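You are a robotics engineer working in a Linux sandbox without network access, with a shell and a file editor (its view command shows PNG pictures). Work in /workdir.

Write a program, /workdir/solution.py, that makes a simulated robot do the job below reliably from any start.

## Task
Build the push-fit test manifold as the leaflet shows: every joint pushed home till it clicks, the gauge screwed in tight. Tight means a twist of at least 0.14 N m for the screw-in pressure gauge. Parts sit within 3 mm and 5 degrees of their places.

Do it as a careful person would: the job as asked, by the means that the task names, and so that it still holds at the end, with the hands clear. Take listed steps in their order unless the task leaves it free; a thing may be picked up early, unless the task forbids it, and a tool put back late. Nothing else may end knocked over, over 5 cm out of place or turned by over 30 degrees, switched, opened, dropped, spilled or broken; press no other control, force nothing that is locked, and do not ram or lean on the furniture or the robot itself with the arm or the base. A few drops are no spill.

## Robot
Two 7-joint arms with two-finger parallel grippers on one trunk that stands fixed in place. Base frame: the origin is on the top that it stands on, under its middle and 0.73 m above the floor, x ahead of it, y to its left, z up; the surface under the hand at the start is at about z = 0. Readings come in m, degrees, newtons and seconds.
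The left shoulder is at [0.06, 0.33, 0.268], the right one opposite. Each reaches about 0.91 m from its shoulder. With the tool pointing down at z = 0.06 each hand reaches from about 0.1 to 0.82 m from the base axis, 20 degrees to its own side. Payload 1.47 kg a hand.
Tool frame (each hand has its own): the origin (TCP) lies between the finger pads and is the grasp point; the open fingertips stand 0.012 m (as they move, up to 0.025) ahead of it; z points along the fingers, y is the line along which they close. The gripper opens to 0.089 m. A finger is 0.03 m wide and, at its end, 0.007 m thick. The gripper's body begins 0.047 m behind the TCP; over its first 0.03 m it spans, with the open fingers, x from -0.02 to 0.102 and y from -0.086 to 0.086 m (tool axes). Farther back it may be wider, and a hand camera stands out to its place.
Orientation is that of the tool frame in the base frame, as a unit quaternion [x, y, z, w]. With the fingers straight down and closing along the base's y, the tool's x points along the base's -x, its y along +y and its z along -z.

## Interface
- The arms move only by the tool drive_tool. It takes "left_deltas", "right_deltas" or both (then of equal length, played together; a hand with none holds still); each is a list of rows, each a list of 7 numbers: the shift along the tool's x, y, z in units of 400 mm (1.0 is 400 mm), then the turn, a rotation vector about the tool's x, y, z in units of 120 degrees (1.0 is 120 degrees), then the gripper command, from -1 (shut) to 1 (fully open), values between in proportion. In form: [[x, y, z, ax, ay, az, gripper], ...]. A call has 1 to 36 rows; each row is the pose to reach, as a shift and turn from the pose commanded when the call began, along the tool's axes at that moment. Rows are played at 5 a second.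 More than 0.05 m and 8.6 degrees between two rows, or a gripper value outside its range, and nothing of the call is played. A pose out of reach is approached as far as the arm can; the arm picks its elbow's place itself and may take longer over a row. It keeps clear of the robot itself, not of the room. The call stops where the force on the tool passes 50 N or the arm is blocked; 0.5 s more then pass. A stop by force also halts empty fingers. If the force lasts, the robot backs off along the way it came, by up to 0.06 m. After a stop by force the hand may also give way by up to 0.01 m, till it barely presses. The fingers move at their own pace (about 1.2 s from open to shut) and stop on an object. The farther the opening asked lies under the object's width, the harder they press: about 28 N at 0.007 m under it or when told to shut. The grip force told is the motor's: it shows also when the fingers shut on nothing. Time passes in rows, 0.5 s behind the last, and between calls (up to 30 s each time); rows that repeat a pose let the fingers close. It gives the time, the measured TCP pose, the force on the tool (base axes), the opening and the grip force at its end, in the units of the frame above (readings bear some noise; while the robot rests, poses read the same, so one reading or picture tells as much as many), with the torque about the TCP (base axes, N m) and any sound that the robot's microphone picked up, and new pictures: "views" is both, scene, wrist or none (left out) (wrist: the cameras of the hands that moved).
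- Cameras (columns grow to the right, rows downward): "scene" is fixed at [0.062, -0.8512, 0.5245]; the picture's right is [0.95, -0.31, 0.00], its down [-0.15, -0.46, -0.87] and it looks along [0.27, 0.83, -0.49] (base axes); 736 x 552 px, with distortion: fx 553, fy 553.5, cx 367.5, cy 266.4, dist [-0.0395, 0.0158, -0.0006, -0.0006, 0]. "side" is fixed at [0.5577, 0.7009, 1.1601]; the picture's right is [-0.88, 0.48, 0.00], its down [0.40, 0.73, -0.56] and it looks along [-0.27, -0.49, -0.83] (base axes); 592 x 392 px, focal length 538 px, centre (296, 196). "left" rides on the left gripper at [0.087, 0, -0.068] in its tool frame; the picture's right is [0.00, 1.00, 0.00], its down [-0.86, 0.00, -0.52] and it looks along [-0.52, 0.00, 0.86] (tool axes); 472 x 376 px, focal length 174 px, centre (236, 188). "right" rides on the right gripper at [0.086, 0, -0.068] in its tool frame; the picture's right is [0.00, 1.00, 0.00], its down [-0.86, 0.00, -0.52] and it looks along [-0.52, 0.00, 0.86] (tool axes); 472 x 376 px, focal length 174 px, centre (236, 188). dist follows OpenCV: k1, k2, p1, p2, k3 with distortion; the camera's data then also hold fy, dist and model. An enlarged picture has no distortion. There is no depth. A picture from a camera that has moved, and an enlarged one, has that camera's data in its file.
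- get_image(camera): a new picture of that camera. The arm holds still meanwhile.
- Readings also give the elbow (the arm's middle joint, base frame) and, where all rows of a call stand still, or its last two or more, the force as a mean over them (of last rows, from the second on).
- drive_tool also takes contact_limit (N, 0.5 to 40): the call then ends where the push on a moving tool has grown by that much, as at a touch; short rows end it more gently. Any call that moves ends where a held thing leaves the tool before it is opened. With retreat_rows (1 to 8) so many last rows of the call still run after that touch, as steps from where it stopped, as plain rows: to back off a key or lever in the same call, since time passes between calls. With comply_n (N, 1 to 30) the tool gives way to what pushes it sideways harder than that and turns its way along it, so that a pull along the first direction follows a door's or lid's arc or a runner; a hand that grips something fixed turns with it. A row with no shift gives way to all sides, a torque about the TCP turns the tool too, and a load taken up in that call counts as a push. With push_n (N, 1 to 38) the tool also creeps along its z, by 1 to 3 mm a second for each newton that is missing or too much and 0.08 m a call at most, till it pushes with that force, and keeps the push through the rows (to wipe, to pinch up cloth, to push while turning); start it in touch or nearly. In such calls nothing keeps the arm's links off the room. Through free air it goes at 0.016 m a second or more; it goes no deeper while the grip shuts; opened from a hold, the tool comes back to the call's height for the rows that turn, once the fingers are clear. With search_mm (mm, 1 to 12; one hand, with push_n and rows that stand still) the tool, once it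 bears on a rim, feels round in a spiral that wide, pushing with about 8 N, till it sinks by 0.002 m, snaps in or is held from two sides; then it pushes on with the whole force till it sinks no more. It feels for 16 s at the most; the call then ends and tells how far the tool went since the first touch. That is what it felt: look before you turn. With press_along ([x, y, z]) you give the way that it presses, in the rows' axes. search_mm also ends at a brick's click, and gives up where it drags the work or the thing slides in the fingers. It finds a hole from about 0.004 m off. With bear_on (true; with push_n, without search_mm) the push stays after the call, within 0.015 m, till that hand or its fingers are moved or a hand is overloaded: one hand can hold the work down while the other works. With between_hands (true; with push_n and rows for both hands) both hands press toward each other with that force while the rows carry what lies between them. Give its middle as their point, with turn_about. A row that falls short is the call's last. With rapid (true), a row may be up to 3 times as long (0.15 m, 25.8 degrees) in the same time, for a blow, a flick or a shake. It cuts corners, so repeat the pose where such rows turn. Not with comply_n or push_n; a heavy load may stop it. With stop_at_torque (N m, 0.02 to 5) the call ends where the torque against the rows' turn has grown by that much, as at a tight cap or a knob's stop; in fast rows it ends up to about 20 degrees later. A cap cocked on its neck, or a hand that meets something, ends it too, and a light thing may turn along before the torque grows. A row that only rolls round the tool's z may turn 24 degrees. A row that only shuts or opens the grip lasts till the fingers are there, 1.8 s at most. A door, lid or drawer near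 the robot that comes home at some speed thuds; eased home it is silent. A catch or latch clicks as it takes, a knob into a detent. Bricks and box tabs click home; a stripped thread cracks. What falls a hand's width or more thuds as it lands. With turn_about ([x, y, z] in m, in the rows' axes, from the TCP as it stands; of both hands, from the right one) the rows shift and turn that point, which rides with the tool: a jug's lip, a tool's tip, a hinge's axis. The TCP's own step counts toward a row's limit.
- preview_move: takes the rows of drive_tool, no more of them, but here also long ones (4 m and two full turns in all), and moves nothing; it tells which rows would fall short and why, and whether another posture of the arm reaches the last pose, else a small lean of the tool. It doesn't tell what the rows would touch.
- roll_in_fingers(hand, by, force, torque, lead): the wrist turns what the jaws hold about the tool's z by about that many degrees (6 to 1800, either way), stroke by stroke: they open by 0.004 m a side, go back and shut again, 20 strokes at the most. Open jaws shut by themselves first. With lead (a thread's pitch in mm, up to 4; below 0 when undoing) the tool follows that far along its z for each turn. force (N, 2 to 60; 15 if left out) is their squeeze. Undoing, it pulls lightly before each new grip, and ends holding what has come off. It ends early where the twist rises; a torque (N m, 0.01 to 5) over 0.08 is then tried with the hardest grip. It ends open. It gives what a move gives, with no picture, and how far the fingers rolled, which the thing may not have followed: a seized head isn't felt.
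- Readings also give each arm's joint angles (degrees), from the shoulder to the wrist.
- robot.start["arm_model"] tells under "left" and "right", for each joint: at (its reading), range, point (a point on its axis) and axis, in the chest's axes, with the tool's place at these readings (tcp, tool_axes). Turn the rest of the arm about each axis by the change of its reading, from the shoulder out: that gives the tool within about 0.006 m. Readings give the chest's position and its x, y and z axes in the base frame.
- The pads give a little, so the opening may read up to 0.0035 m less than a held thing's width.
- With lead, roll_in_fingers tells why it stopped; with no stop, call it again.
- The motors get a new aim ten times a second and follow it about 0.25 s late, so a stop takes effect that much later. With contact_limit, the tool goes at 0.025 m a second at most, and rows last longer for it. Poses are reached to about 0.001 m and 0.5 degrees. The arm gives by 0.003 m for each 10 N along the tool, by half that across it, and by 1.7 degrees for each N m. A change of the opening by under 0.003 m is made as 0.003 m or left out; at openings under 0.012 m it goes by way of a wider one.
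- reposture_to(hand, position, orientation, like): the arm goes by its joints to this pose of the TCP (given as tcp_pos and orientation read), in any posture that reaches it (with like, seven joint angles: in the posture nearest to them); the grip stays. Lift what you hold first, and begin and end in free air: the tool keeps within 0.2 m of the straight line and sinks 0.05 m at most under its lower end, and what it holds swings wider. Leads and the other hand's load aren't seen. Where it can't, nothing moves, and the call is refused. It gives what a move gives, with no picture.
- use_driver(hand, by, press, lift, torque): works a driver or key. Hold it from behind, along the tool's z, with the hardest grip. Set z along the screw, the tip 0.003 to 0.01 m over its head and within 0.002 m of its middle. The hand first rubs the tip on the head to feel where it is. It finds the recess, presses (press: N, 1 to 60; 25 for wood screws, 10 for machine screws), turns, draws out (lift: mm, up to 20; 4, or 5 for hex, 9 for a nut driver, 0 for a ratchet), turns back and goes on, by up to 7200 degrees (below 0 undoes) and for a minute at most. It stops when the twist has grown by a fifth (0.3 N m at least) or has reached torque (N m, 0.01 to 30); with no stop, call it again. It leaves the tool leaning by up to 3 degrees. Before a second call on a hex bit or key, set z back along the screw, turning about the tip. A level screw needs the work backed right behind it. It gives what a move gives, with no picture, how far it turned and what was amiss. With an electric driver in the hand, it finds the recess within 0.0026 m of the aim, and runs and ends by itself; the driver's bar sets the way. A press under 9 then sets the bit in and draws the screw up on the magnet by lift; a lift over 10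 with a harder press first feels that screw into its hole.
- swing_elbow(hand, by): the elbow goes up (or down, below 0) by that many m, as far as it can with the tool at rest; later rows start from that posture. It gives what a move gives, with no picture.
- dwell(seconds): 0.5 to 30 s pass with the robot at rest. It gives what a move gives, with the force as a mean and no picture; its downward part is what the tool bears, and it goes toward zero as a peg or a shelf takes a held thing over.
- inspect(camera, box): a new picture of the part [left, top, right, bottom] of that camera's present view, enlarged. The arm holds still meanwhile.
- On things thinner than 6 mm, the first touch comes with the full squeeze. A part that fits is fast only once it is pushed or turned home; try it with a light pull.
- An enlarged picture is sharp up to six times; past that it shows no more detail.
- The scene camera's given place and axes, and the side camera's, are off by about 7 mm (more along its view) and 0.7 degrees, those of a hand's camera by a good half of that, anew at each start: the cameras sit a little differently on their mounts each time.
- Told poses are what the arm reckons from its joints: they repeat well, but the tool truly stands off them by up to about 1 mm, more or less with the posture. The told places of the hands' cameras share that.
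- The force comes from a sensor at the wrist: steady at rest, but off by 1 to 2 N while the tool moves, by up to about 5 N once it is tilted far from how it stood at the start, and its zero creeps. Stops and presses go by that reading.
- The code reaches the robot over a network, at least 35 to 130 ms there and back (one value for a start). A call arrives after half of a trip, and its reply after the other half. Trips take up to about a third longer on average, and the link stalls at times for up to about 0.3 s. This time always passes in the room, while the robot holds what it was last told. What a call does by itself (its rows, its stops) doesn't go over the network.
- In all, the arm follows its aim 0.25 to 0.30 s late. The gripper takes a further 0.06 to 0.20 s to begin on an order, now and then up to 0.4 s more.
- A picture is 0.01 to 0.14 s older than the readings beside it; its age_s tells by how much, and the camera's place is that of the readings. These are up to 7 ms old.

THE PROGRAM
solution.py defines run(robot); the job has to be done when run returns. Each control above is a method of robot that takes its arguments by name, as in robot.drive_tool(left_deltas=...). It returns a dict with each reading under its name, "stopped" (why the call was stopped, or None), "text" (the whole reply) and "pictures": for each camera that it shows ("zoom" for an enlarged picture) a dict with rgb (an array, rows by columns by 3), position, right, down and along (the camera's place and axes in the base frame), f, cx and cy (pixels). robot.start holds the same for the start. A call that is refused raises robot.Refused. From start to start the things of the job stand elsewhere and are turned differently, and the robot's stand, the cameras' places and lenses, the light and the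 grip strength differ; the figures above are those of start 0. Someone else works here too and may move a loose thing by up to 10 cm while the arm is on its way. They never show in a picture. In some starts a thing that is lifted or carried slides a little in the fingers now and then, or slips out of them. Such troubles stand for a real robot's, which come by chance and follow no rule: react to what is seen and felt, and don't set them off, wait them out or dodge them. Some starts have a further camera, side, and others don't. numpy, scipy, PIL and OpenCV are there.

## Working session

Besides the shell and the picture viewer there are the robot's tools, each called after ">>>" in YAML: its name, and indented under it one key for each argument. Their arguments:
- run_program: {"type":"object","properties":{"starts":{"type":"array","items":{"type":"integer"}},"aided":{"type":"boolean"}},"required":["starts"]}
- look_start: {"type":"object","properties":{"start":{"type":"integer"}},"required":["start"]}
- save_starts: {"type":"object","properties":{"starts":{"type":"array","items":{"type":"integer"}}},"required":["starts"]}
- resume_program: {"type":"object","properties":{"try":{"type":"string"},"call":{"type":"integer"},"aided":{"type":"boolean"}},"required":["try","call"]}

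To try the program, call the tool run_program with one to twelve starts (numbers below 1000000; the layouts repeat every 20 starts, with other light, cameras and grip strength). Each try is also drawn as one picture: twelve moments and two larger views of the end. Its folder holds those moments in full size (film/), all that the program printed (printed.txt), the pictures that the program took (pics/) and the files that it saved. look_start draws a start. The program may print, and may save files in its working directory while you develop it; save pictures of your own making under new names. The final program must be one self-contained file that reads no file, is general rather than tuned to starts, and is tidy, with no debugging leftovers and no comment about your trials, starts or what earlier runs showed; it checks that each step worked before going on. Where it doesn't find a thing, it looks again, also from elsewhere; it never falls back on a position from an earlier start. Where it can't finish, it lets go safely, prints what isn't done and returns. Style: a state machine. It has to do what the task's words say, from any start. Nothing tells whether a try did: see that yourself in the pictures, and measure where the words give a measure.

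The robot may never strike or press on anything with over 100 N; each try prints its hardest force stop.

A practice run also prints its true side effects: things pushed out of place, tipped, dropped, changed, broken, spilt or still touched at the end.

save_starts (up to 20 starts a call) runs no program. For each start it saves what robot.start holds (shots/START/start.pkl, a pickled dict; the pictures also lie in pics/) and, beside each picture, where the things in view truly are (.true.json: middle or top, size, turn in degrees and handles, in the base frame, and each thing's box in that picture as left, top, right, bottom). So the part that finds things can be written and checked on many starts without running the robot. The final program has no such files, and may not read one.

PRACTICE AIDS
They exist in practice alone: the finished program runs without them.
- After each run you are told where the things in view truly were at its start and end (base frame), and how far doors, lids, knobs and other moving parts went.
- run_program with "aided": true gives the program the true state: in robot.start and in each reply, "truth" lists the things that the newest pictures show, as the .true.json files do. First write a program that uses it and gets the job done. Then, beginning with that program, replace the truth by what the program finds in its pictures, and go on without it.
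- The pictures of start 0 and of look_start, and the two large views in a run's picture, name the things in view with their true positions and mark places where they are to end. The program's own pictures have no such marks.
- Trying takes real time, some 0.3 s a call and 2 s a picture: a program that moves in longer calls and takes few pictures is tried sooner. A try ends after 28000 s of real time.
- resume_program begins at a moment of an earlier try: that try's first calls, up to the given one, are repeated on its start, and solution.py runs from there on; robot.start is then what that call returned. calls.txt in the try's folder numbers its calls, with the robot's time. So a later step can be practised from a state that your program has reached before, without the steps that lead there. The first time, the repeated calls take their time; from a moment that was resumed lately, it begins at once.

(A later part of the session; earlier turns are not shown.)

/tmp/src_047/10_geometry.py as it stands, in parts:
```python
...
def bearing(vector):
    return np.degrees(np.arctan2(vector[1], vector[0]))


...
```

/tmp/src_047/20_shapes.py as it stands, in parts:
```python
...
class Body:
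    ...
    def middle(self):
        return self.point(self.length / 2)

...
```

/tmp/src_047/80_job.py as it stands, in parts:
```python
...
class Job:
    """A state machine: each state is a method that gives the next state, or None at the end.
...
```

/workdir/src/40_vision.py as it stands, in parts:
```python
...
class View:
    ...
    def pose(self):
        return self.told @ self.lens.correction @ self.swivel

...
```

```bash
cd /workdir && cat src/*vision*.py src/*camera*.py 2>/dev/null | head -420; ls runs/049_start352/pics | grep png | head -40 | tr '\n' ' '
```

```text
# ---------------------------------------------------------------------------
# Seeing: colours, painting the shapes into a picture, matching and fitting
# ---------------------------------------------------------------------------

# Each colour's shades: mean and spread of (log red/green, log blue/green, log brightness) after white balance.
SHADES = (('table',  (-0.18, 0.20, 4.50), (0.045, 0.045, 0.45)),
          ('white',  (0.00, 0.00, 5.10), (0.035, 0.035, 0.35)),
          ('white',  (0.06, -0.12, 4.58), (0.03, 0.035, 0.18)),
          ('grey',   (-0.03, 0.045, 4.60), (0.025, 0.025, 0.30)),
          ('black',  (0.00, 0.01, 3.50), (0.06, 0.06, 0.42)),
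          ('wood',   (0.24, -0.37, 4.65), (0.04, 0.06, 0.32)),
          ('wood',   (0.17, -0.255, 4.92), (0.025, 0.03, 0.18)),
          ('copper', (0.47, -0.28, 4.40), (0.09, 0.09, 0.40)),
          ('copper', (0.62, -0.60, 4.15), (0.12, 0.22, 0.30)),
          ('copper', (0.26, -0.15, 5.10), (0.10, 0.07, 0.25)),
          ('brass',  (0.17, -0.52, 4.30), (0.05, 0.09, 0.40)),
          ('brass',  (0.10, -0.40, 5.10), (0.04, 0.12, 0.25)),
          ('red',    (1.02, -0.03, 4.20), (0.17, 0.08, 0.35)),
          ('green',  (-0.53, -0.50, 4.10), (0.15, 0.14, 0.40)),
          ('blue',   (-0.34, 0.53, 4.30), (0.09, 0.09, 0.40)),
          ('blue',   (-0.08, 0.38, 4.10), (0.10, 0.09, 0.30)),
          ('yellow', (0.16, -1.20, 4.60), (0.05, 0.28, 0.40)),
          ('bore',   (0.90, -0.08, 2.70), (0.30, 0.14, 0.35)),
          ('bore',   (0.35, -0.42, 3.25), (0.08, 0.10, 0.40)))
NAMES = list(dict.fromkeys(name for name, _, _ in SHADES)) + ['chrome', 'hidden']
AKIN = {'table': {'black': 0.7, 'grey': 0.7}, 'white': {'grey': 0.7}, 'grey': {'white': 0.5, 'black': 0.5},
        'black': {'grey': 0.3, 'bore': 0.7}, 'wood': {'brass': 0.6, 'copper': 0.3, 'bore': 0.5},
        'copper': {'wood': 0.25, 'red': 0.3, 'white': 0.2}, 'brass': {'yellow': 0.7, 'wood': 0.6},
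        'yellow': {'brass': 0.5}, 'blue': {'table': 0.15}, 'bore': {'black': 0.9, 'copper': 0.4, 'red': 0.6},
        'chrome': {'white': 0.9, 'grey': 0.9, 'black': 0.9, 'table': 0.4, 'wood': 0.4}}
KINSHIP = np.float32([[name == other or AKIN.get(name, {}).get(other, 0) for other in NAMES] for name in NAMES])


def tones(rgb):
    """(log red/green, log blue/green, log brightness) of each pixel."""
    red, green, blue = cv2.split(np.log(np.asarray(rgb, np.float32) + 8))
    return cv2.merge([red - green, blue - green, (red + green + blue) / 3])


def at_pixels(image, pixels):
    return image[tuple(np.round(pixels).astype(int).T[::-1])]


@dataclass
class Lens:
    """What has been learned about one camera."""
    correction: np.ndarray = field(default_factory=lambda: np.eye(4))
    white: np.ndarray = field(default_factory=lambda: np.zeros(3, np.float32))
    table: np.ndarray = field(default_factory=lambda: np.array(SHADES[0][1]))

    def balance(self, rgb, pixels):
        """From the pixels of a wide picture that show the bench: white is its pale things, the table the rest."""
        seen = tones(cv2.blur(rgb, (3, 3)))
        middle = seen.shape[1] // 2
        housing = np.median(seen[-30:-4, middle - 45:middle + 45], axis=(0, 1))
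        bench = seen[pixels[:, 1], pixels[:, 0]]
        tinted = bench[np.linalg.norm(bench[:, :2] - housing[:2], axis=1) > 0.12]
        samples = tinted[::1 + len(tinted) // 200]
        alike = np.linalg.norm(tinted[:, :2] - samples[:, None, :2], axis=-1) < 0.07
        table = np.median(tinted[alike[alike.sum(1).argmax()]], 0)
        pale = bench[(np.linalg.norm(bench[:, :2] - housing[:2], axis=1) < 0.12) & (bench[:, 2] > table[2] + 0.35)]
        self.white[:2] = (np.median(pale, 0) if len(pale) > 200 else housing)[:2]
        self.table[:2] = (table - self.white)[:2]


class View:
    """A picture with its camera. Pixel coordinates count from the first pixel's middle."""

    def __init__(self, tone, told, lens, focal, centre, scenery=(), swivel=np.eye(4)):
        self.tone, self.told, self.lens, self.swivel = tone, told, lens, swivel
        self.focal, self.centre, self.scenery = focal, np.asarray(centre, float), list(scenery)
        self._shares = None

    @classmethod
    def of(cls, picture, lens, scenery=()):
        told = frame(picture['position'], np.transpose([picture[axis] for axis in ('right', 'down', 'along')]))
        return cls(tones(picture['rgb']) - lens.white, told, lens, picture['f'],
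                   (picture['cx'] - 0.5, picture['cy'] - 0.5), scenery)

    @property
    def pose(self):
        return self.told @ self.lens.correction @ self.swivel

    @property
    def size(self):
        return np.array(self.tone.shape[1::-1])

    def project(self, points):
        local = carry(inverse(self.pose), points)
        return self.centre + self.focal * local[..., :2] / np.maximum(local[..., 2:], 1e-3)

    def shows(self, point, border=0):
        pixel = self.project(point)
        return bool(((pixel >= border) & (pixel < self.size - border)).all())

    def at_height(self, pixel, height):
        """Where the pixel's ray meets the level plane."""
        pose = self.pose
        ray = pose[:3, :3] @ np.r_[(pixel - self.centre) / self.focal, 1]
        return pose[:3, 3] + ray * (height - pose[2, 3]) / min(ray[2], -0.05)

    def grain(self, point):
        """Metres per pixel at the point."""
        return carry(inverse(self.pose), point)[2] / self.focal

    def facing(self, point, half, grain):
        """The part of this view round a point, as a camera turned toward it would show it."""
        toward = carry(inverse(self.told @ self.lens.correction), point)
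        right = unit(np.cross((0, 1, 0), toward))
        swivel = frame(axes=np.transpose([right, np.cross(unit(toward), right), unit(toward)]))
        focal, middle = np.linalg.norm(toward) / grain, int(half / grain)
        inner = np.array([[self.focal, 0, self.centre[0]], [0, self.focal, self.centre[1]], [0, 0, 1]])
        outer = np.array([[focal, 0, middle], [0, focal, middle], [0, 0, 1]])
        warp = inner @ (inverse(self.swivel) @ swivel)[:3, :3] @ np.linalg.inv(outer)
        blur = max(1, int(round(grain / self.grain(point))))
        tone = cv2.warpPerspective(cv2.blur(self.tone, (blur | 1, blur | 1)), warp, (2 * middle + 1,) * 2,
                                   flags=cv2.INTER_LINEAR | cv2.WARP_INVERSE_MAP, borderValue=(0, 0, -9))
        return View(tone, self.told, self.lens, focal, (middle, middle), self.scenery, swivel)

    def valid(self):
        return self.tone[..., 2] > 1.5

    def shares(self):
        """For each of NAMES, how well each pixel passes for that colour, from 0 to 1."""
        if self._shares is None:
            smooth = cv2.GaussianBlur(self.tone, (0, 0), 0.7)
            odds = np.zeros((len(NAMES), *smooth.shape[:2]), np.float32)
            for name, mean, spread in SHADES:
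                apart = (smooth - np.float32(self.lens.table if name == 'table' else mean)) / np.float32(spread)
                odds[NAMES.index(name)] += (1 + (apart * apart).sum(-1) / 6) ** -4.5 / float(np.prod(spread)) ** 0.7
            odds /= odds.sum(0) + 0.02
            self._shares = np.tensordot(KINSHIP, odds, 1)
        return self._shares


def paint(view, bodies):
    """Paints the bodies from far to near. Gives each pixel's index into the strokes (-1: none), and the
    strokes as (body, piece, the outline's corners in the body's frame, the same in pixels)."""
    camera, strokes = inverse(view.pose), []
    for body in bodies:
        to_camera = camera @ body.pose
        for piece in body.pieces:
            corners = np.maximum(piece.corners, (-1, -1, body.sunk)) if body.sunk else piece.corners
            local = carry(to_camera, corners)
            ahead = local[:, 2] > 0.01
            if not ahead.any():
                continue
            distance = np.linalg.norm(local.mean(0))
            if not ahead.all():
                front, back = local[ahead, None], local[None, ~ahead]
                cuts = front + (back - front) * (front[..., 2:] - 0.01) / (front[..., 2:] - back[..., 2:])
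                local = np.vstack([local[ahead], cuts.reshape(-1, 3)])
                corners = carry(inverse(to_camera), local)
            pixels = view.centre + view.focal * local[:, :2] / local[:, 2:]
            if (pixels.max(0) < 0).any() or (pixels.min(0) > view.size).any():
                continue
            hull = cv2.convexHull(pixels.astype(np.float32), returnPoints=False)[:, 0]
            strokes.append(((body.front, piece.layer, -distance), (body, piece, corners[hull], pixels[hull])))
    strokes = [stroke for _, stroke in sorted(strokes, key=lambda entry: entry[0])]
    canvas = np.full(view.tone.shape[:2], -1, np.int16)
    for index, (_, _, _, pixels) in enumerate(strokes):
        cv2.fillConvexPoly(canvas, np.round(np.clip(pixels, -3e4, 3e4) * 8).astype(np.int32), index, shift=3)
    return canvas, strokes


def colour_numbers(strokes):
    """Each stroke's place in NAMES; the last entry stands for the bare table."""
    return np.array([NAMES.index(piece.colour) for _, piece, _, _ in strokes] + [0])


def unexplained(view, known, slack):
    """How far each pixel differs from what the known bodies, give or take the slack in pixels, would show.
    Also: which pixels can be seen at all."""
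    canvas, strokes = paint(view, list(known) + view.scenery)
    expected, shares = colour_numbers(strokes)[canvas], view.shares()
    disc = cv2.getStructuringElement(cv2.MORPH_ELLIPSE, (2 * max(1, int(round(slack))) + 1,) * 2)
    explained = np.zeros(canvas.shape, np.float32)
    for number in np.unique(expected):
        nearby = cv2.dilate((expected == number).astype(np.uint8), disc)
        explained += nearby * (1 if NAMES[number] == 'hidden' else shares[number])
    covered = np.array([body.front > 0 for body, _, _, _ in strokes] + [False])[canvas]
    visible = view.valid() & ~covered & (expected != NAMES.index('hidden'))
    return np.clip(1 - explained, 0, 1) * visible, visible


def blobs(view, colour, known, least_area, height):
    """Places at the given height where a patch of the colour shows that the known bodies do not explain."""
    middle = view.at_height(view.size / 2, height)
    strange, _ = unexplained(view, known, 0.003 / view.grain(middle))
    mask = (strange * view.shares()[NAMES.index(colour)] > 0.4).astype(np.uint8)
    mask = cv2.morphologyEx(mask, cv2.MORPH_OPEN, np.ones((3, 3), np.uint8))
    _, _, stats, centres = cv2.connectedComponentsWithStats(mask)
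    found = []
    for area, centre in zip(stats[1:, cv2.CC_STAT_AREA], centres[1:]):
        place = view.at_height(centre, height)
        if area * view.grain(place) ** 2 > least_area:
            found.append((area * view.grain(place) ** 2, place))
    return [place for _, place in ranked(found)]


def match(view, body, guesses, known, window, grain):
    """Slides each guessed pose of the body over the view by up to the window.
    Gives (score, pose) for each guess; a score of 1 is a perfect likeness."""
    corners = np.vstack([piece.corners for piece in body.pieces if piece.colour != 'hidden'])
    local_middle = (corners.min(0) + corners.max(0)) / 2
    middles = np.array([carry(guess, local_middle) for guess in guesses])
    half = np.linalg.norm(corners - local_middle, axis=1).max() + np.ptp(middles, axis=0).max() + 5 * grain
    wide = view.facing(middles.mean(0), half + window, grain)
    steps = int(window / grain)
    inner = wide.tone[steps:wide.size[1] - steps, steps:wide.size[0] - steps]
    narrow = View(inner, wide.told, wide.lens, wide.focal, wide.centre - steps, swivel=wide.swivel)
    strange, visible = unexplained(wide, known, max(1.0, 0.002 / grain))
    shares = wide.shares()
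    own = sorted({NAMES.index(piece.colour) for piece in body.pieces} - {NAMES.index('hidden')})
    gains = {number: (shares[number] * (1.2 + 0.8 * strange) - 1) * visible for number in own}
    alike = sum(shares[number] for number in own if NAMES[number] not in ('black', 'chrome', 'bore'))
    overflow = -np.clip(alike, 0.4, 1) * strange
    results = []
    for guess, middle in zip(guesses, middles):
        canvas, strokes = paint(narrow, [Body(body.name, body.pieces, [], pose=guess, sunk=body.sunk)])
        painted = np.where(canvas >= 0, colour_numbers(strokes)[canvas], -1)
        shown = ((painted >= 0) & (painted != NAMES.index('hidden'))).astype(np.uint8)
        rim = cv2.dilate(shown, np.ones((9, 9), np.uint8)) * (1 - cv2.dilate((canvas >= 0).astype(np.uint8), None))
        total, weights = 1.5 * likeness(overflow, rim), 0
        scores = 0
        for number in own:
            area = painted == number
            if area.any():
                weights += np.sqrt(area.sum())
                scores = scores + np.sqrt(area.sum()) * likeness(gains[number], area)
        total = total + scores / max(weights, 1)
        row, column = np.unravel_index(total.argmax(), total.shape)
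        moved = wide.at_height(wide.project(middle) + (column - steps, row - steps), middle[2]) - middle
        results.append((float(total.max()), shift(*moved) @ guess))
    return results


def best(entries):
    """The entry with the highest score, which comes first in each."""
    return max(entries, key=lambda entry: entry[0])


def ranked(entries):
    return sorted(entries, key=lambda entry: -entry[0])


def likeness(gain, area):
    """The mean gain under the area, for each way of laying the area on it."""
    return cv2.matchTemplate(np.float32(gain), np.float32(area), cv2.TM_CCORR) / max(area.sum(), 1)


class Outline:
    """Points on a body's visible edges in one view, and the edges that the picture has across each."""

    def __init__(self, view, body, others, reach):
        self.view, self.body = view, body
        canvas, strokes = paint(view, [body] + [other for other in others if other is not body] + view.scenery)
        numbers = colour_numbers(strokes)
        points, normals, owners = [np.zeros((0, 3))], [np.zeros((0, 2))], [np.zeros(0, int)]
        for index, (owner, piece, corners, pixels) in enumerate(strokes):
            if owner is not body or piece.colour == 'hidden' or len(pixels) < 3:
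                continue
            sides = np.roll(pixels, -1, 0) - pixels
            lengths = np.linalg.norm(sides, axis=1)
            ends = np.cumsum(lengths)
            along = np.arange(1.0, ends[-1], max(3.0, ends[-1] / 250))
            side = np.searchsorted(ends, along)
            share = (1 - (ends[side] - along) / lengths[side])[:, None]
            points.append(corners[side] + share * (np.roll(corners, -1, 0) - corners)[side])
            normals.append(unit(sides[side]) @ [[0, -1], [1, 0]])
            owners.append(np.full(len(side), index))
        points, normals, owners = np.vstack(points), np.vstack(normals), np.concatenate(owners)
        pixels = view.project(carry(body.pose, points))
        inside = ((pixels > 4) & (pixels < view.size - 5)).all(1)
        if body.sunk:       # the line where it enters a hole is no edge of its own
            inside &= points[:, 2] > body.sunk + 0.5 * MM
        points, normals, owners, pixels = points[inside], normals[inside], owners[inside], pixels[inside]
        within, beyond = (at_pixels(canvas, pixels + offset * normals) for offset in (-1.3, 2.2))
        same_body = np.array([owner is body for owner, _, _, _ in strokes] + [False])[beyond]
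        keep = (within == owners) & (beyond < owners) & ~(same_body & (numbers[beyond] == numbers[owners]))
        keep &= at_pixels(view.valid(), pixels)
        self.points, self.normals, self.pixels, self.start = points[keep], normals[keep], pixels[keep], body.pose
        self.outer, self.swell = ~same_body[keep], 0.0      # blur and shading make a body look thicker or thinner
        self.coaxial = np.array([piece.coaxial for _, piece, _, _ in strokes], bool)[owners[keep], None]
        self.grain = view.grain(carry(body.pose, self.points).mean(0)) if keep.any() else 1.0
        self.offsets, self.evidence = self.edges(numbers[owners[keep]], numbers[beyond[keep]], reach)

    def edges(self, colours, backgrounds, reach):
        """Along each normal: where the picture changes, and how much that looks like the change expected."""
        reach = int(reach / self.grain) + 4
        steps = np.arange(-reach - 3, reach + 4, dtype=np.float32)
        if not len(colours):
            return np.zeros((0, 1)), np.zeros((0, 1))
        lines = self.pixels[:, None] + steps[:, None] * self.normals[:, None]
        across = self.normals[:, None] @ [[0, 1], [-1, 0]]

        def sample(image, rows=slice(None)):
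            return sum(cv2.remap(image, np.float32(lines[rows] + side * across[rows]), None, cv2.INTER_LINEAR,
                                 borderMode=cv2.BORDER_REPLICATE) for side in (-1.2, 0, 1.2)) / 3

        tone = sample(self.view.tone)
        level = np.exp(tone[..., 2:] - 4.6)
        values = np.concatenate([1.5 * tone[..., :2] * level, level], -1)
        change = np.linalg.norm(values[:, 2:] - values[:, :-2], axis=-1) / 2
        before, here, after = change[:, 1:-3], change[:, 2:-2], change[:, 3:-1]
        peak = (here > before) & (here >= after) & (tone[:, 3:-3, 2] > 1.5)
        offsets = steps[3:-3] + np.where(peak, 0.5 * (after - before) / np.maximum(2 * here - before - after, 1e-6), 0)
        own, behind = np.zeros((2,) + tone.shape[:2])
        for share, numbers in ((own, colours), (behind, backgrounds)):
            for number in np.unique(numbers):
                share[numbers == number] = sample(self.view.shares()[number], numbers == number)
        ending = own[:, 1:-5] * (1 - own[:, 5:-1]) * (0.4 + 0.6 * behind[:, 5:-1])
        return offsets, peak * here ** 2 / (here ** 2 + 0.03 ** 2) * (0.15 + 0.85 * ending)

    def travel(self):
        """How far each point has gone along its normal, in pixels, since the outline was taken."""
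        pose = self.body.pose
        points = np.where(self.coaxial, carry(rolled_like(pose, self.start), self.points), carry(pose, self.points))
        return ((self.view.project(points) - self.pixels) * self.normals).sum(1) + self.outer * self.swell / self.grain

    def pull(self, width):
        """For each point the way to the edges within about the width, in metres, and how sure that is."""
        apart = (self.offsets - self.travel()[:, None]) * self.grain
        weights = self.evidence * np.exp(-0.5 * (apart / max(width, 0.7 * self.grain)) ** 2)
        total = weights.sum(1)
        return (weights * apart).sum(1) / np.maximum(total, 1e-9), total / (total + 0.12)


class Unknown:
    """A pose to be fitted: it may shift (mm) and turn (degrees) by about the given amounts in the anchor's axes.
    The roll about the anchor's z comes first, so that it tilts nothing."""

    def __init__(self, owner, attribute, shifts, turns, anchor=np.eye(4)):
        self.owner, self.attribute, self.anchor = owner, attribute, anchor
        self.base = inverse(anchor) @ getattr(owner, attribute)
        self.spread = np.r_[np.broadcast_to(shifts, 3) * MM, np.radians(np.broadcast_to(turns, 3))]

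    def put(self, amounts):
        *change, roll = amounts * self.spread
        change = nudge([*change, 0]) @ nudge([0, 0, 0, 0, 0, roll])
        setattr(self.owner, self.attribute, self.anchor @ change @ self.base)


def fit(pairs, unknowns, others, widths):
    """Moves the unknowns till the bodies' edges lie on those in the views; pairs are (view, body).
    The widths (mm) narrow the search step by step. Gives each pair's share of edge points that found an edge."""
    amounts = np.zeros(6 * len(unknowns) + len(pairs))

    def travel(values):
        for unknown, row in zip(unknowns, values[len(pairs):].reshape(-1, 6)):
            unknown.put(row)
        for outline, value in zip(outlines, values):
            outline.swell = value * max(0.1 * MM, 0.5 * outline.grain)
        return np.concatenate([outline.travel() * outline.grain for outline in outlines])

    for width in np.multiply(widths, MM):
        outlines = [Outline(view, body, others, 2.5 * width) for view, body in pairs]
        slopes = np.array([travel(amounts + 0.01 * probe) for probe in np.eye(len(amounts))])
        slopes = (slopes - travel(amounts)) / 0.01
        # Neighbouring edge points err alike, so each outline counts as a few dozen measurements.
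        trust = np.concatenate([np.full(len(outline.points), 30 / max(len(outline.points), 60)
                                        / max(0.25 * width, 0.6 * outline.grain, 0.15 * MM) ** 2)
                                for outline in outlines])
        for _ in range(6):
            ways, sure = (np.concatenate(parts) for parts in zip(*(outline.pull(width) for outline in outlines)))
            weighted = slopes * (sure * trust)
            amounts = amounts + np.linalg.solve(weighted @ slopes.T + np.eye(len(amounts)), weighted @ ways - amounts)
            travel(amounts)
    return [float(outline.pull(0.35 * MM)[1].sum() / max(len(outline.points), 20)) for outline in outlines]
000_left.png 000_right.png 000_scene.png 000_side.png 006_right.png 007_zoom.png 008_zoom.png 009_zoom.png 010_zoom.png 011_left.png 012_zoom.png 013_zoom.png 014_zoom.png 015_zoom.png 021_zoom.png 026_zoom.png 031_zoom.png 039_zoom.png 042_zoom.png 046_zoom.png 050_zoom.png 051_zoom.png 052_zoom.png 053_zoom.png 054_zoom.png 062_zoom.png 067_zoom.png 073_zoom.png 074_zoom.png 075_zoom.png 082_zoom.png 087_zoom.png 090_zoom.png 093_zoom.png 099_zoom.png 103_zoom.png 111_zoom.png 119_zoom.png 122_zoom.png 127_zoom.png 
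```

```bash
cd /workdir && cat > dev/x_cal.py <<'EOF'

def _stop(self):
    for h in self.hands:
        c=h.lens.correction
        print(h.side,'corr',np.round(c[:3,3]*1000,2),np.round(np.degrees(cv2.Rodrigues(c[:3,:3])[0].ravel()),2),h.lens.white,h.lens.table)
    for n,b in self.bench.fixtures.items(): print(n,np.round(b.pose[:3,3],4),round(bearing(b.pose[:3,0]),2))
    for n,b in self.bench.parts.items(): print(n,None if b.pose is None else np.round(b.middle(),4))
    return None
_stop.__name__='search'
Job.search=_stop
EOF
python dev/build.py dbg /workdir/dev/x_cal.py; cat dev/x_run.py | tail -50; cat src/50_bench.py
```

```text
    pin0=Bench.pin_down
    def pin(b,p,views,place):
        st=state[0]; state[0]='survey'; r=pin0(b,p,views,place); state[0]=st
        rec.note('   pin_down',p.name,np.round(place*1000),r,*((np.round(p.middle()*1000,1),np.round(p.pose[:3,2],2)) if r else ()))
        return r
    Bench.pin_down=pin
    res0=Bench.resemblance
    def res(b,p,v):
        r=res0(b,p,v)
        if state[0]!='survey': rec.note('   resemblance %.2f'%r,state[0])
        return r
    Bench.resemblance=res
    play0=Hand.play
    def play(h,poses,**o):
        r=play0(h,poses,**o)
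        if h.load is not None and state[0] in('align','seat','push','exp') and job.seen:
            rec.note('      end-mouth',np.round((h.load.pose[:3,3]-job.seen.mouth)*1000,1),'aimed',np.round(((poses[-1]@h.in_tool)[:3,3]-job.seen.mouth)*1000,1),'lean %.1f'%lean(h.load.pose))
        return r
    Hand.play=play
    if snap:
        put_snap(job,snap); job.survey=getattr(job,snap['state'])
        if 'experiment' in G: state[0]='exp'; job.survey=lambda: experiment(job,rec)
    try: job.run()
    finally:
        pickle.dump(dict(poses={x.name:x.pose for x in job.bench.known()},extent=job.bench.extent,lens=[(h.lens.correction,h.lens.white,h.lens.table) for h in job.hands]),open('poses.pkl','wb'))
        print('clock',job.link.reading['clock'],'cpu',round(time.process_time()))

import zlib,base64
def _enc(job,v):
    if isinstance(v,Hand): return ('@hand',v.side)
    if isinstance(v,Body): return ('@body',v.name)
    if isinstance(v,(Joint,Grasp,Move)): return ('@obj',type(v).__name__,{k:_enc(job,x) for k,x in v.__dict__.items()})
    return v
def _dec(job,v):
    if isinstance(v,tuple) and len(v) and isinstance(v[0],str):
        if v[0]=='@hand': return job.hands[v[1]=='left']
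        if v[0]=='@body': return (job.bench.parts|job.bench.fixtures)[v[1]]
        if v[0]=='@obj': return globals()[v[1]](**{k:_dec(job,x) for k,x in v[2].items()})
    return v
def take_snap(job,state,n):
    b=job.bench
    return dict(state=state,n=n,reading={k:v for k,v in job.link.reading.items() if k!='pictures'},cams={h.side:(h.focal,h.centre) for h in job.hands},clicks=job.link.clicks,
      job={k:_enc(job,v) for k,v in job.__dict__.items() if k not in('link','bench','hands','planner','overviews','view','sought') and not callable(v)},
      bench={k:v for k,v in b.__dict__.items() if k not in('parts','fixtures')},bodies={k:(x.pose,x.sunk,x.front) for k,x in (b.parts|b.fixtures).items()},
      hands=[({k:_enc(job,v) for k,v in h.__dict__.items() if k not in('link','other','arm','lens')},dict(h.lens.__dict__)) for h in job.hands])
def put_snap(job,s):
    b=job.bench; b.__dict__.update(s['bench']); job.link.clicks=s['clicks']
    for k,(p,su,fr) in s['bodies'].items(): x=(b.parts|b.fixtures)[k]; x.pose,x.sunk,x.front=p,su,fr
    job.__dict__.update({k:_dec(job,v) for k,v in s['job'].items()})
    for h,(d,l) in zip(job.hands,s['hands']): h.__dict__.update({k:_dec(job,v) for k,v in d.items()}); h.lens.__dict__.update(l)


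# ---------------------------------------------------------------------------
# The bench: where everything is believed to be, and finding it in pictures
# ---------------------------------------------------------------------------

# The leaflet's steps in their order: each part, and the tee or part that it goes into or onto.
STEPS = {'red pipe': 'red', 'blue pipe': 'blue', 'green pipe': 'green', 'gauge fitting': 'red pipe',
         'gauge': 'gauge fitting', 'relief valve': 'green pipe', 'shut-off valve': 'blue pipe',
         'yellow pipe': 'shut-off valve', 'stop end': 'yellow pipe'}
SOCKET_DEPTH, THREAD_DEPTH = 0.020, 0.011
SEARCH_ORDER = ('red pipe', 'green pipe', 'blue pipe', 'gauge', 'shut-off valve', 'relief valve', 'yellow pipe',
                'gauge fitting', 'stop end')
# A small plain part also fits into a piece of these larger ones, though never the other way round.
LOOKALIKES = {'gauge fitting': ('shut-off valve', 'relief valve'),
              'stop end': ('gauge', 'shut-off valve', 'relief valve', 'gauge fitting')}
LIKELY, FAINT = 0.1, -0.05  # the least match scores that count as a sighting, and as worth a closer look


def is_pipe(part):
    return part.name.endswith('pipe')


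def is_gauge(part):
    return part.name == 'gauge'


def has_lever(part):
    return part.name == 'shut-off valve'


def lying(heading):
    return turn('z', heading) @ turn('y', 90)


def cues(part):
    """Colours of which the part shows one however it lies, each with the least area that counts."""
    if is_pipe(part):
        return [(part.name.split()[0], 4e-5)]
    return [('white', 1.5e-4)] + {'gauge': [('brass', 4e-5)], 'relief valve': [('red', 4e-5)]}.get(part.name, [])


@dataclass
class Joint:
    """Where a part goes: the middle of the mouth it meets, and how deep the two overlap when home."""
    host: Body
    mouth: np.ndarray
    depth: float
    heading: float      # of the dots' side, which the shut-off valve's lever must face

    def place(self, height, heading=0.0):
        """The pose of an upright part whose end stands so high above the mouth."""
        return shift(*self.mouth + height * UP) @ turn('z', heading)


class Bench:
    def __init__(self):
        self.parts, self.fixtures = make_parts(), make_fixtures()
        self.extent = np.array([[-0.1, -0.6], [0.65, 0.6]])     # the table's corners, till it has been seen
        self.surveyed, self.mounted, self.last_seen = False, set(), {}

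    def known(self, *without):
        bodies = list(self.fixtures.values()) + list(self.parts.values())
        return [body for body in bodies if body.pose is not None and body not in without]

    def solids(self, *without):
        (_, right), (back, left) = self.extent / MM
        wide, tall = (-2000, 2000), (-100, 2000)
        room = [box(wide, wide, (-100, 0)), box((back, 2000), wide, tall), box((-2000, -330), wide, tall),
                box(wide, (left + 50, 2000), tall), box(wide, (-2000, right - 50), tall)]
        if not self.surveyed:
            room = [box(wide, wide, (-100, 140)), box((380, 2000), (-450, 450), (0, 265)), box((650, 2000), wide, tall)]
        return room + MAST + [solid for body in self.known(*without) for solid in body.placed_solids()]

    def joint(self, part):
        manifold, name = self.fixtures['manifold'], STEPS[part.name]
        if name in TEES:
            host, mouth = manifold, (manifold.pose @ spot(0, TEES[name], TEE_TOP))[:3, 3]
        else:
            host, below = self.parts[name], self.joint(self.parts[name])
            mouth = below.mouth + (host.length - below.depth) * UP
        return Joint(host, mouth, THREAD_DEPTH if is_gauge(part) else SOCKET_DEPTH, bearing(-manifold.pose[:3, 0]))

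    @contextmanager
    def at_turn_of(self, part):
        """The bench as it will be when the steps before this part's are done."""
        earlier = [self.parts[name] for name in list(STEPS)[len(self.mounted):list(STEPS).index(part.name)]]
        poses = [each.pose for each in earlier]
        for each in earlier:
            joint = self.joint(each)
            each.pose = joint.place(-joint.depth, joint.heading)
        try:
            yield
        finally:
            for each, pose in zip(earlier, poses):
                each.pose = pose

    def inland(self, places):
        """How far each place lies from the table's nearest edge."""
        return np.minimum(places[..., :2] - self.extent[0], self.extent[1] - places[..., :2]).min(-1)

    def on_table(self, place):
        return bool(self.inland(place) > 0)

    def over(self, name, place, border=0.0):
        """Whether the place lies over the fixture's base, widened by the border."""
        fixture = self.fixtures[name]
        if fixture.pose is None:
            return False
        base = fixture.placed_solids()[0]
        return bool((np.abs(carry(inverse(base.pose), place))[:2] < base.half[:2] + border).all())

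    def floor(self, place):
        """The height of what a thing at this place rests on."""
        for name in ('board', 'rack', 'manifold'):
            if self.over(name, place):
                base = self.fixtures[name].solids[0]
                return base.pose[2, 3] + base.half[2]
        return 0.0

    def find_table(self, views):
        places = []
        for view in views:
            coarse = (view.shares()[0][::6, ::6] > 0.8).astype(np.uint8)
            coarse &= view.tone[::6, ::6, 1] - view.tone[::6, ::6, 0] > 0.6 * (view.lens.table[1] - view.lens.table[0])
            _, labels, stats, _ = cv2.connectedComponentsWithStats(cv2.erode(coarse, np.ones((3, 3), np.uint8)))
            large = 1 + np.flatnonzero(stats[1:, cv2.CC_STAT_AREA] > 0.03 * coarse.sum())
            places += [view.at_height(6.0 * pixel[::-1], 0)[:2] for pixel in np.argwhere(np.isin(labels, large))[::5]]
        self.extent = np.percentile(places, (0.05, 99.95), axis=0) + [[-0.015], [0.015]]

    def find_fixture(self, name, views):
        """Searches the views for the fixture and fits it. Says whether it was found."""
        body, sightings = self.fixtures[name], []
        known = self.known(body)
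        for view in views:
            if name == 'leaflet':
                places = [(x, y, 0) for x in (0.38, 0.5, 0.62) for y in (-0.24, -0.12, 0, 0.12, 0.24)]
                headings, window, grain = range(-24, 25, 6), 0.07, 0.005
            else:
                cue, area, height = ('red', 6e-5, 0.05) if name == 'manifold' else ('wood', 3e-3, 0.01)
                places = [place for place in blobs(view, cue, known, area, height) if self.on_table(place)][:5]
                headings, window, grain = range(0, 180 if name == 'rack' else 360, 5), 0.045, 0.004
            for x, y, _ in places:
                guesses = [shift(x, y) @ turn('z', heading) for heading in headings]
                sightings.append(best(match(view, body, guesses, known, window, grain)) + (view,))
        if not sightings:
            return False
        score, pose, view = best(sightings)
        guesses = [pose @ turn('z', half + heading) for heading in range(-4, 5)
                   for half in ((0, 180) if name == 'board' else (0,))]
        score, pose = best(match(view, body, guesses, known, 0.015, 0.002))
        if score < LIKELY:
            return False
        body.pose = pose
        fit([(view, body)], [Unknown(body, 'pose', (8, 8, 0), (0, 0, 3), pose)], known, (5, 2.5, 1.2))
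        return True

    def stances(self, part, place, any_way):
        """The ways the part may rest with its middle over the place: those it is laid out in, or any."""
        floor, levered, stands = self.floor(place), has_lever(part), part.name in ('gauge', 'stop end')
        poses = []
        if stands or any_way:
            poses += [part.about_middle((*place[:2], floor + part.length / 2), turn('z', heading) @ turn('x', flip))
                      for flip in (0, 180)[:1 + any_way] for heading in range(0, 360, 20 if levered else 360)]
        if any_way or not stands:
            rolls = (-69, 69, -115, 115, 180)[:5 if any_way else 2] if levered else (0,)
            poses += [part.about_middle((*place[:2], floor + part.radius), lying(heading) @ turn('z', roll))
                      for heading in range(0, 360, 10) for roll in rolls]
        return poses

    def staged_stances(self, part, place):
        """The ways to set the part down on purpose."""
        poses = [shift(*place[:2])] if part.name in ('gauge', 'stop end', 'gauge fitting') else []
        return poses + [part.about_middle((*place[:2], part.radius), lying(heading)) for heading in range(0, 360, 30)]

    def sunk(self, pose):
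        """How much of a part at the pose is hidden in a hole of the rack."""
        return max(0, self.floor(pose[:3, 3]) - pose[2, 3]) if pose[2, 2] > 0.9 else 0

    def likeness(self, part, view, guesses, window, grain):
        """(score, pose) of the best guess for the part."""
        part.sunk = self.sunk(guesses[0])
        return best(match(view, part, guesses, self.known(part), window, grain))

    def resemblance(self, part, view):
        """The match score of the part just where it is believed to be."""
        return self.likeness(part, view, [part.pose], 0.001, 0.0007)[0]

    def sightings(self, part, view, any_way):
        """(score, pose, view) for each place in the view that may show the part."""
        rack, found = self.fixtures['rack'], []
        if is_pipe(part):
            for hole in RACK_HOLES:
                pose = shift(*(rack.pose @ spot(*hole, RACK_FLOOR))[:3, 3])
                if view.shows(pose[:3, 3]):
                    found.append(self.likeness(part, view, [pose], 0.004, 0.0007) + (view,))
            if not any_way and part.name != 'yellow pipe':
                return found
        window = 0.03 if part.length < 0.08 else 0.05
        for colour, least_area in cues(part):
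            for place in list(filter(self.on_table, blobs(view, colour, self.known(part), least_area, 0.02)))[:8]:
                found.append(self.likeness(part, view, self.stances(part, place, any_way), window, 0.0012) + (view,))
        return [sighting for sighting in found if self.on_table(sighting[1][:3, 3])]

    def find_part(self, part, views):
        """Searches the views for the loose part, resting as it is laid out, and fits it."""
        fitted, sightings = [(0, None, 0)], [each for view in views for each in self.sightings(part, view, False)]
        for score, pose, view in ranked(sightings)[:4]:
            if score > (LIKELY if is_pipe(part) else FAINT):
                _, part.pose = self.likeness(part, view, [pose], 0.002, 0.0007)
                support = self.settle(part, view)
                fitted += [(score + support, part.pose, part.sunk)] * (support > 0.5 and score + support > 0.8)
        _, part.pose, part.sunk = best(fitted)
        if part.pose is not None and any(larger.pose is None for larger in self.lookalikes(part)):
            self.lose(part)

    def lookalikes(self, part):
        return [larger for larger in self.loose() if larger.name in LOOKALIKES.get(part.name, ())]

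    def identify(self, part, views, place):
        """Pins the part down near the place, unless what shows there is a larger part, which may have been moved."""
        taken = []
        for larger in self.lookalikes(part):
            before = larger.pose, larger.sunk
            if self.pin_down(larger, views, place):
                taken += larger.placed_solids()
            else:
                larger.pose, larger.sunk = before
        if self.pin_down(part, views, place) and gap(taken, part.middle()[None], 0.5 * part.radius) < 0:
            part.pose = None

    def crossed_guesses(self, part, views, place):
        """Likely poses near the place, in any attitude: where the lines of sight to its likeness in each view cross."""
        eyes, known, middle = np.array([view.pose[:3, 3] for view in views]), self.known(part), part.length / 2 * UP
        guesses = [part.about_middle(place, axes @ turn('z', roll))
                   for axes in directions(220) for roll in range(0, 360, 72 if has_lever(part) else 360)]
        part.sunk, found = 0, []
        for window, grain, spread in ((0.04, 0.0015, 7), (0.008, 0.0009, 0)):
            found = []
            for results in zip(*(match(view, part, guesses, known, window, grain) for view in views)):
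                scores, poses = zip(*results)
                place, miss = triangulate(eyes, np.array([carry(pose, middle) for pose in poses]))
                found.append((np.mean(scores) - 30 * miss, part.about_middle(place, frame(axes=poses[0][:3, :3]))))
            guesses = [pose @ shift(*middle) @ turn(axis, angle) @ shift(*-middle) for _, pose in ranked(found)[:8]
                       for axis, angle in (('z', 0), ('x', spread), ('x', -spread), ('y', spread), ('y', -spread),
                                           ('z', 24), ('z', -24))]
        return [pose for _, pose in ranked(found)[:12:2]]

    def pin_down(self, part, views, place):
        """Finds the part near the place in views from two sides, however it has come to rest."""
        fitted, told = [], [view.told for view in views]
        resting = [self.likeness(part, view, self.stances(part, place, True), 0.02, 0.0009)[1] for view in views]
        for part.pose in resting + self.crossed_guesses(part, views, place):
            part.sunk = self.sunk(part.pose)
            unknowns = [Unknown(part, 'pose', 4, (6, 6, 25), part.pose @ shift(z=part.length / 2))]
            unknowns += [Unknown(view, 'told', 0.7, 0.1, view.told) for view in views]
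            support = np.mean(fit([(view, part) for view in views], unknowns, self.known(part), (2.5, 1.2, 0.6, 0.3)))
            rating = support + np.mean([self.resemblance(part, view) for view in views])
            for view, pose in zip(views, told):     # the views ought to agree without much change to their places
                rating -= 30 * max(0, np.linalg.norm((view.told - pose)[:3, 3]) - 0.001)
                view.told = pose
            fitted.append((rating, support, part.pose, part.sunk))
        rating, support, part.pose, part.sunk = best(fitted)
        if self.ground(part) < -0.02 or part.middle()[2] < 0 or rating < 0.6 or support < 0.45:
            part.pose = None
        return part.pose is not None

    def confirm(self, part, view, leniency=0.0):
        """Looks for the part close to where it is believed to be, and fits it anew. Says whether it is there."""
        def rated(guesses, window, bonus):
            _, pose = self.likeness(part, view, guesses, window, 0.0009)
            _, part.pose = self.likeness(part, view, [pose], 0.002, 0.0007)
            support = self.settle(part, view)
            toppled = abs(abs(part.pose[2, 2]) - upright) > 0.5     # seen aslant, standing and lying look alike
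            return support + self.resemblance(part, view) + bonus - 0.25 * toppled, support, part.pose, part.sunk

        upright, roughly_known = abs(part.pose[2, 2]), part.name not in self.last_seen and part.sunk < 0.01
        stances = self.stances(part, part.middle(), True)
        fitted = [rated([part.pose], 0.006, 0.05)] + ([rated(stances, 0.014, 0)] if roughly_known else [])
        rating, support, part.pose, part.sunk = best(fitted)
        if part.sunk < 0.01:
            rating, support, part.pose, part.sunk = best([best(fitted), rated([part.reversed()], 0.002, 0.02)])
        if support < 0.45 - leniency or rating < 0.4 - 3 * leniency:
            self.lose(part)
        return part.pose is not None

    def lose(self, part):
        self.last_seen[part.name], part.pose = part.middle() * (1, 1, 0), None

    def loose(self):
        return [self.parts[name] for name in SEARCH_ORDER if name not in self.mounted]

    def missing(self):
        return [part for part in self.loose() if part.pose is None]

    def ground(self, part):
        """Lets a part that seems to hover or sink in a little rest on its floor. Gives how far it hovered."""
        corners = carry(part.pose, np.vstack([piece.corners[::3] for piece in part.pieces]))
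        hover = min(corner[2] - self.floor(corner) for corner in corners[np.argsort(corners[:, 2])[:40]])
        part.pose = lifted(part.pose, -hover * (abs(hover) < 0.004))
        return hover

    def settle(self, part, *views):
        """Fits a resting part to the views. Gives the share of its outline that the first bears out."""
        middle, axis = part.middle(), part.pose[:3, 2]
        floors = [self.floor(part.point(share * part.length)) for share in (0.5, 0, 1)]
        even = floors[0] == max(floors) and abs(middle[2] - floors[0] - part.radius) < 0.003
        if even and is_pipe(part):
            part.pose = part.about_middle(middle, lying(bearing(axis)))
        self.ground(part)
        if abs(axis[2]) > 0.7:
            unknown = Unknown(part, 'pose', (4, 4, 0.3), (0.2, 0.2, 15), shift(*middle))
        else:
            tilt, anchor = 6 if not even else 0.2 if is_pipe(part) else 3, shift(*middle) @ lying(bearing(axis))
            unknown = Unknown(part, 'pose', (0.2 if even else 2, 4, 4), (8, tilt, 20), anchor)
        return fit([(view, part) for view in views], [unknown], self.known(), (2, 1, 0.5, 0.3))[0]
```

>>> run_program:
  starts: [352]
  aided: false

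```text
start 352: the program ran to its end; ended at 56 s after 38 calls; force stops 0; side effects: none; picture: runs/050_start352/film.png
truly, at the start (base frame, m): red-taped copper pipe middle [0.295, 0.435, 0.07], turned -90.0 degrees; blue-taped copper pipe middle [0.295, 0.375, 0.043], turned -90.0 degrees; green-taped copper pipe middle [0.215, 0.435, 0.055], turned -90.0 degrees; push-fit gauge fitting middle [0.156, -0.094, 0.013], turned -92.0 degrees; screw-in pressure gauge middle [0.036, -0.186, 0.022], turned -167.0 degrees; push-fit relief valve middle [0.331, -0.297, 0.018], turned 131.0 degrees; push-fit shut-off valve middle [0.214, -0.195, 0.019], turned 114.0 degrees; yellow-taped copper pipe middle [0.275, 0.166, 0.008], turned -13.0 degrees; push-fit stop end middle [0.192, -0.269, 0.021], turned 43.0 degrees; leaflet middle [0.524, 0.1, 0.133], turned -90.0 degrees
truly, at the end (base frame, m): red-taped copper pipe middle [0.295, 0.435, 0.07], turned -90.0 degrees; blue-taped copper pipe middle [0.295, 0.375, 0.043], turned -90.0 degrees; green-taped copper pipe middle [0.215, 0.435, 0.055], turned -90.0 degrees; push-fit gauge fitting middle [0.156, -0.094, 0.013], turned -92.0 degrees; screw-in pressure gauge middle [0.036, -0.186, 0.022], turned -167.0 degrees; push-fit relief valve middle [0.331, -0.297, 0.018], turned 131.0 degrees; push-fit shut-off valve middle [0.214, -0.195, 0.019], turned 114.0 degrees; yellow-taped copper pipe middle [0.275, 0.166, 0.008], turned -13.0 degrees; push-fit stop end middle [0.192, -0.269, 0.021], turned 43.0 degrees; leaflet middle [0.524, 0.1, 0.133], turned -90.0 degrees
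right corr [-3.01  1.33  9.22] [-0.4   0.37 -0.34] [ 0.1054 -0.0451  0.    ] [-0.2042  0.2031  4.5   ]
left corr [-2.21  0.07 -0.05] [ 0.15  0.52 -0.1 ] [ 0.0587 -0.0308  0.    ] [-0.2048  0.2012  4.5   ]
manifold [ 0.2154  0.1004 -0.    ] 0.15
board [ 0.2616 -0.2199 -0.    ] 0.37
rack [0.2549 0.4052 0.    ] 0.18
leaflet [0.431  0.0996 0.    ] 0.09
red pipe [0.2951 0.4355 0.07  ]
blue pipe None
green pipe [0.215  0.4354 0.055 ]
yellow pipe [0.2753 0.1666 0.0076]
gauge fitting [ 0.1568 -0.0938  0.0134]
gauge [ 0.0371 -0.1826  0.0215]
relief valve [ 0.3337 -0.2923  0.0163]
shut-off valve [ 0.214  -0.1858  0.0185]
stop end [ 0.1937 -0.2646  0.0206]
clock 55.9 cpu 36
```

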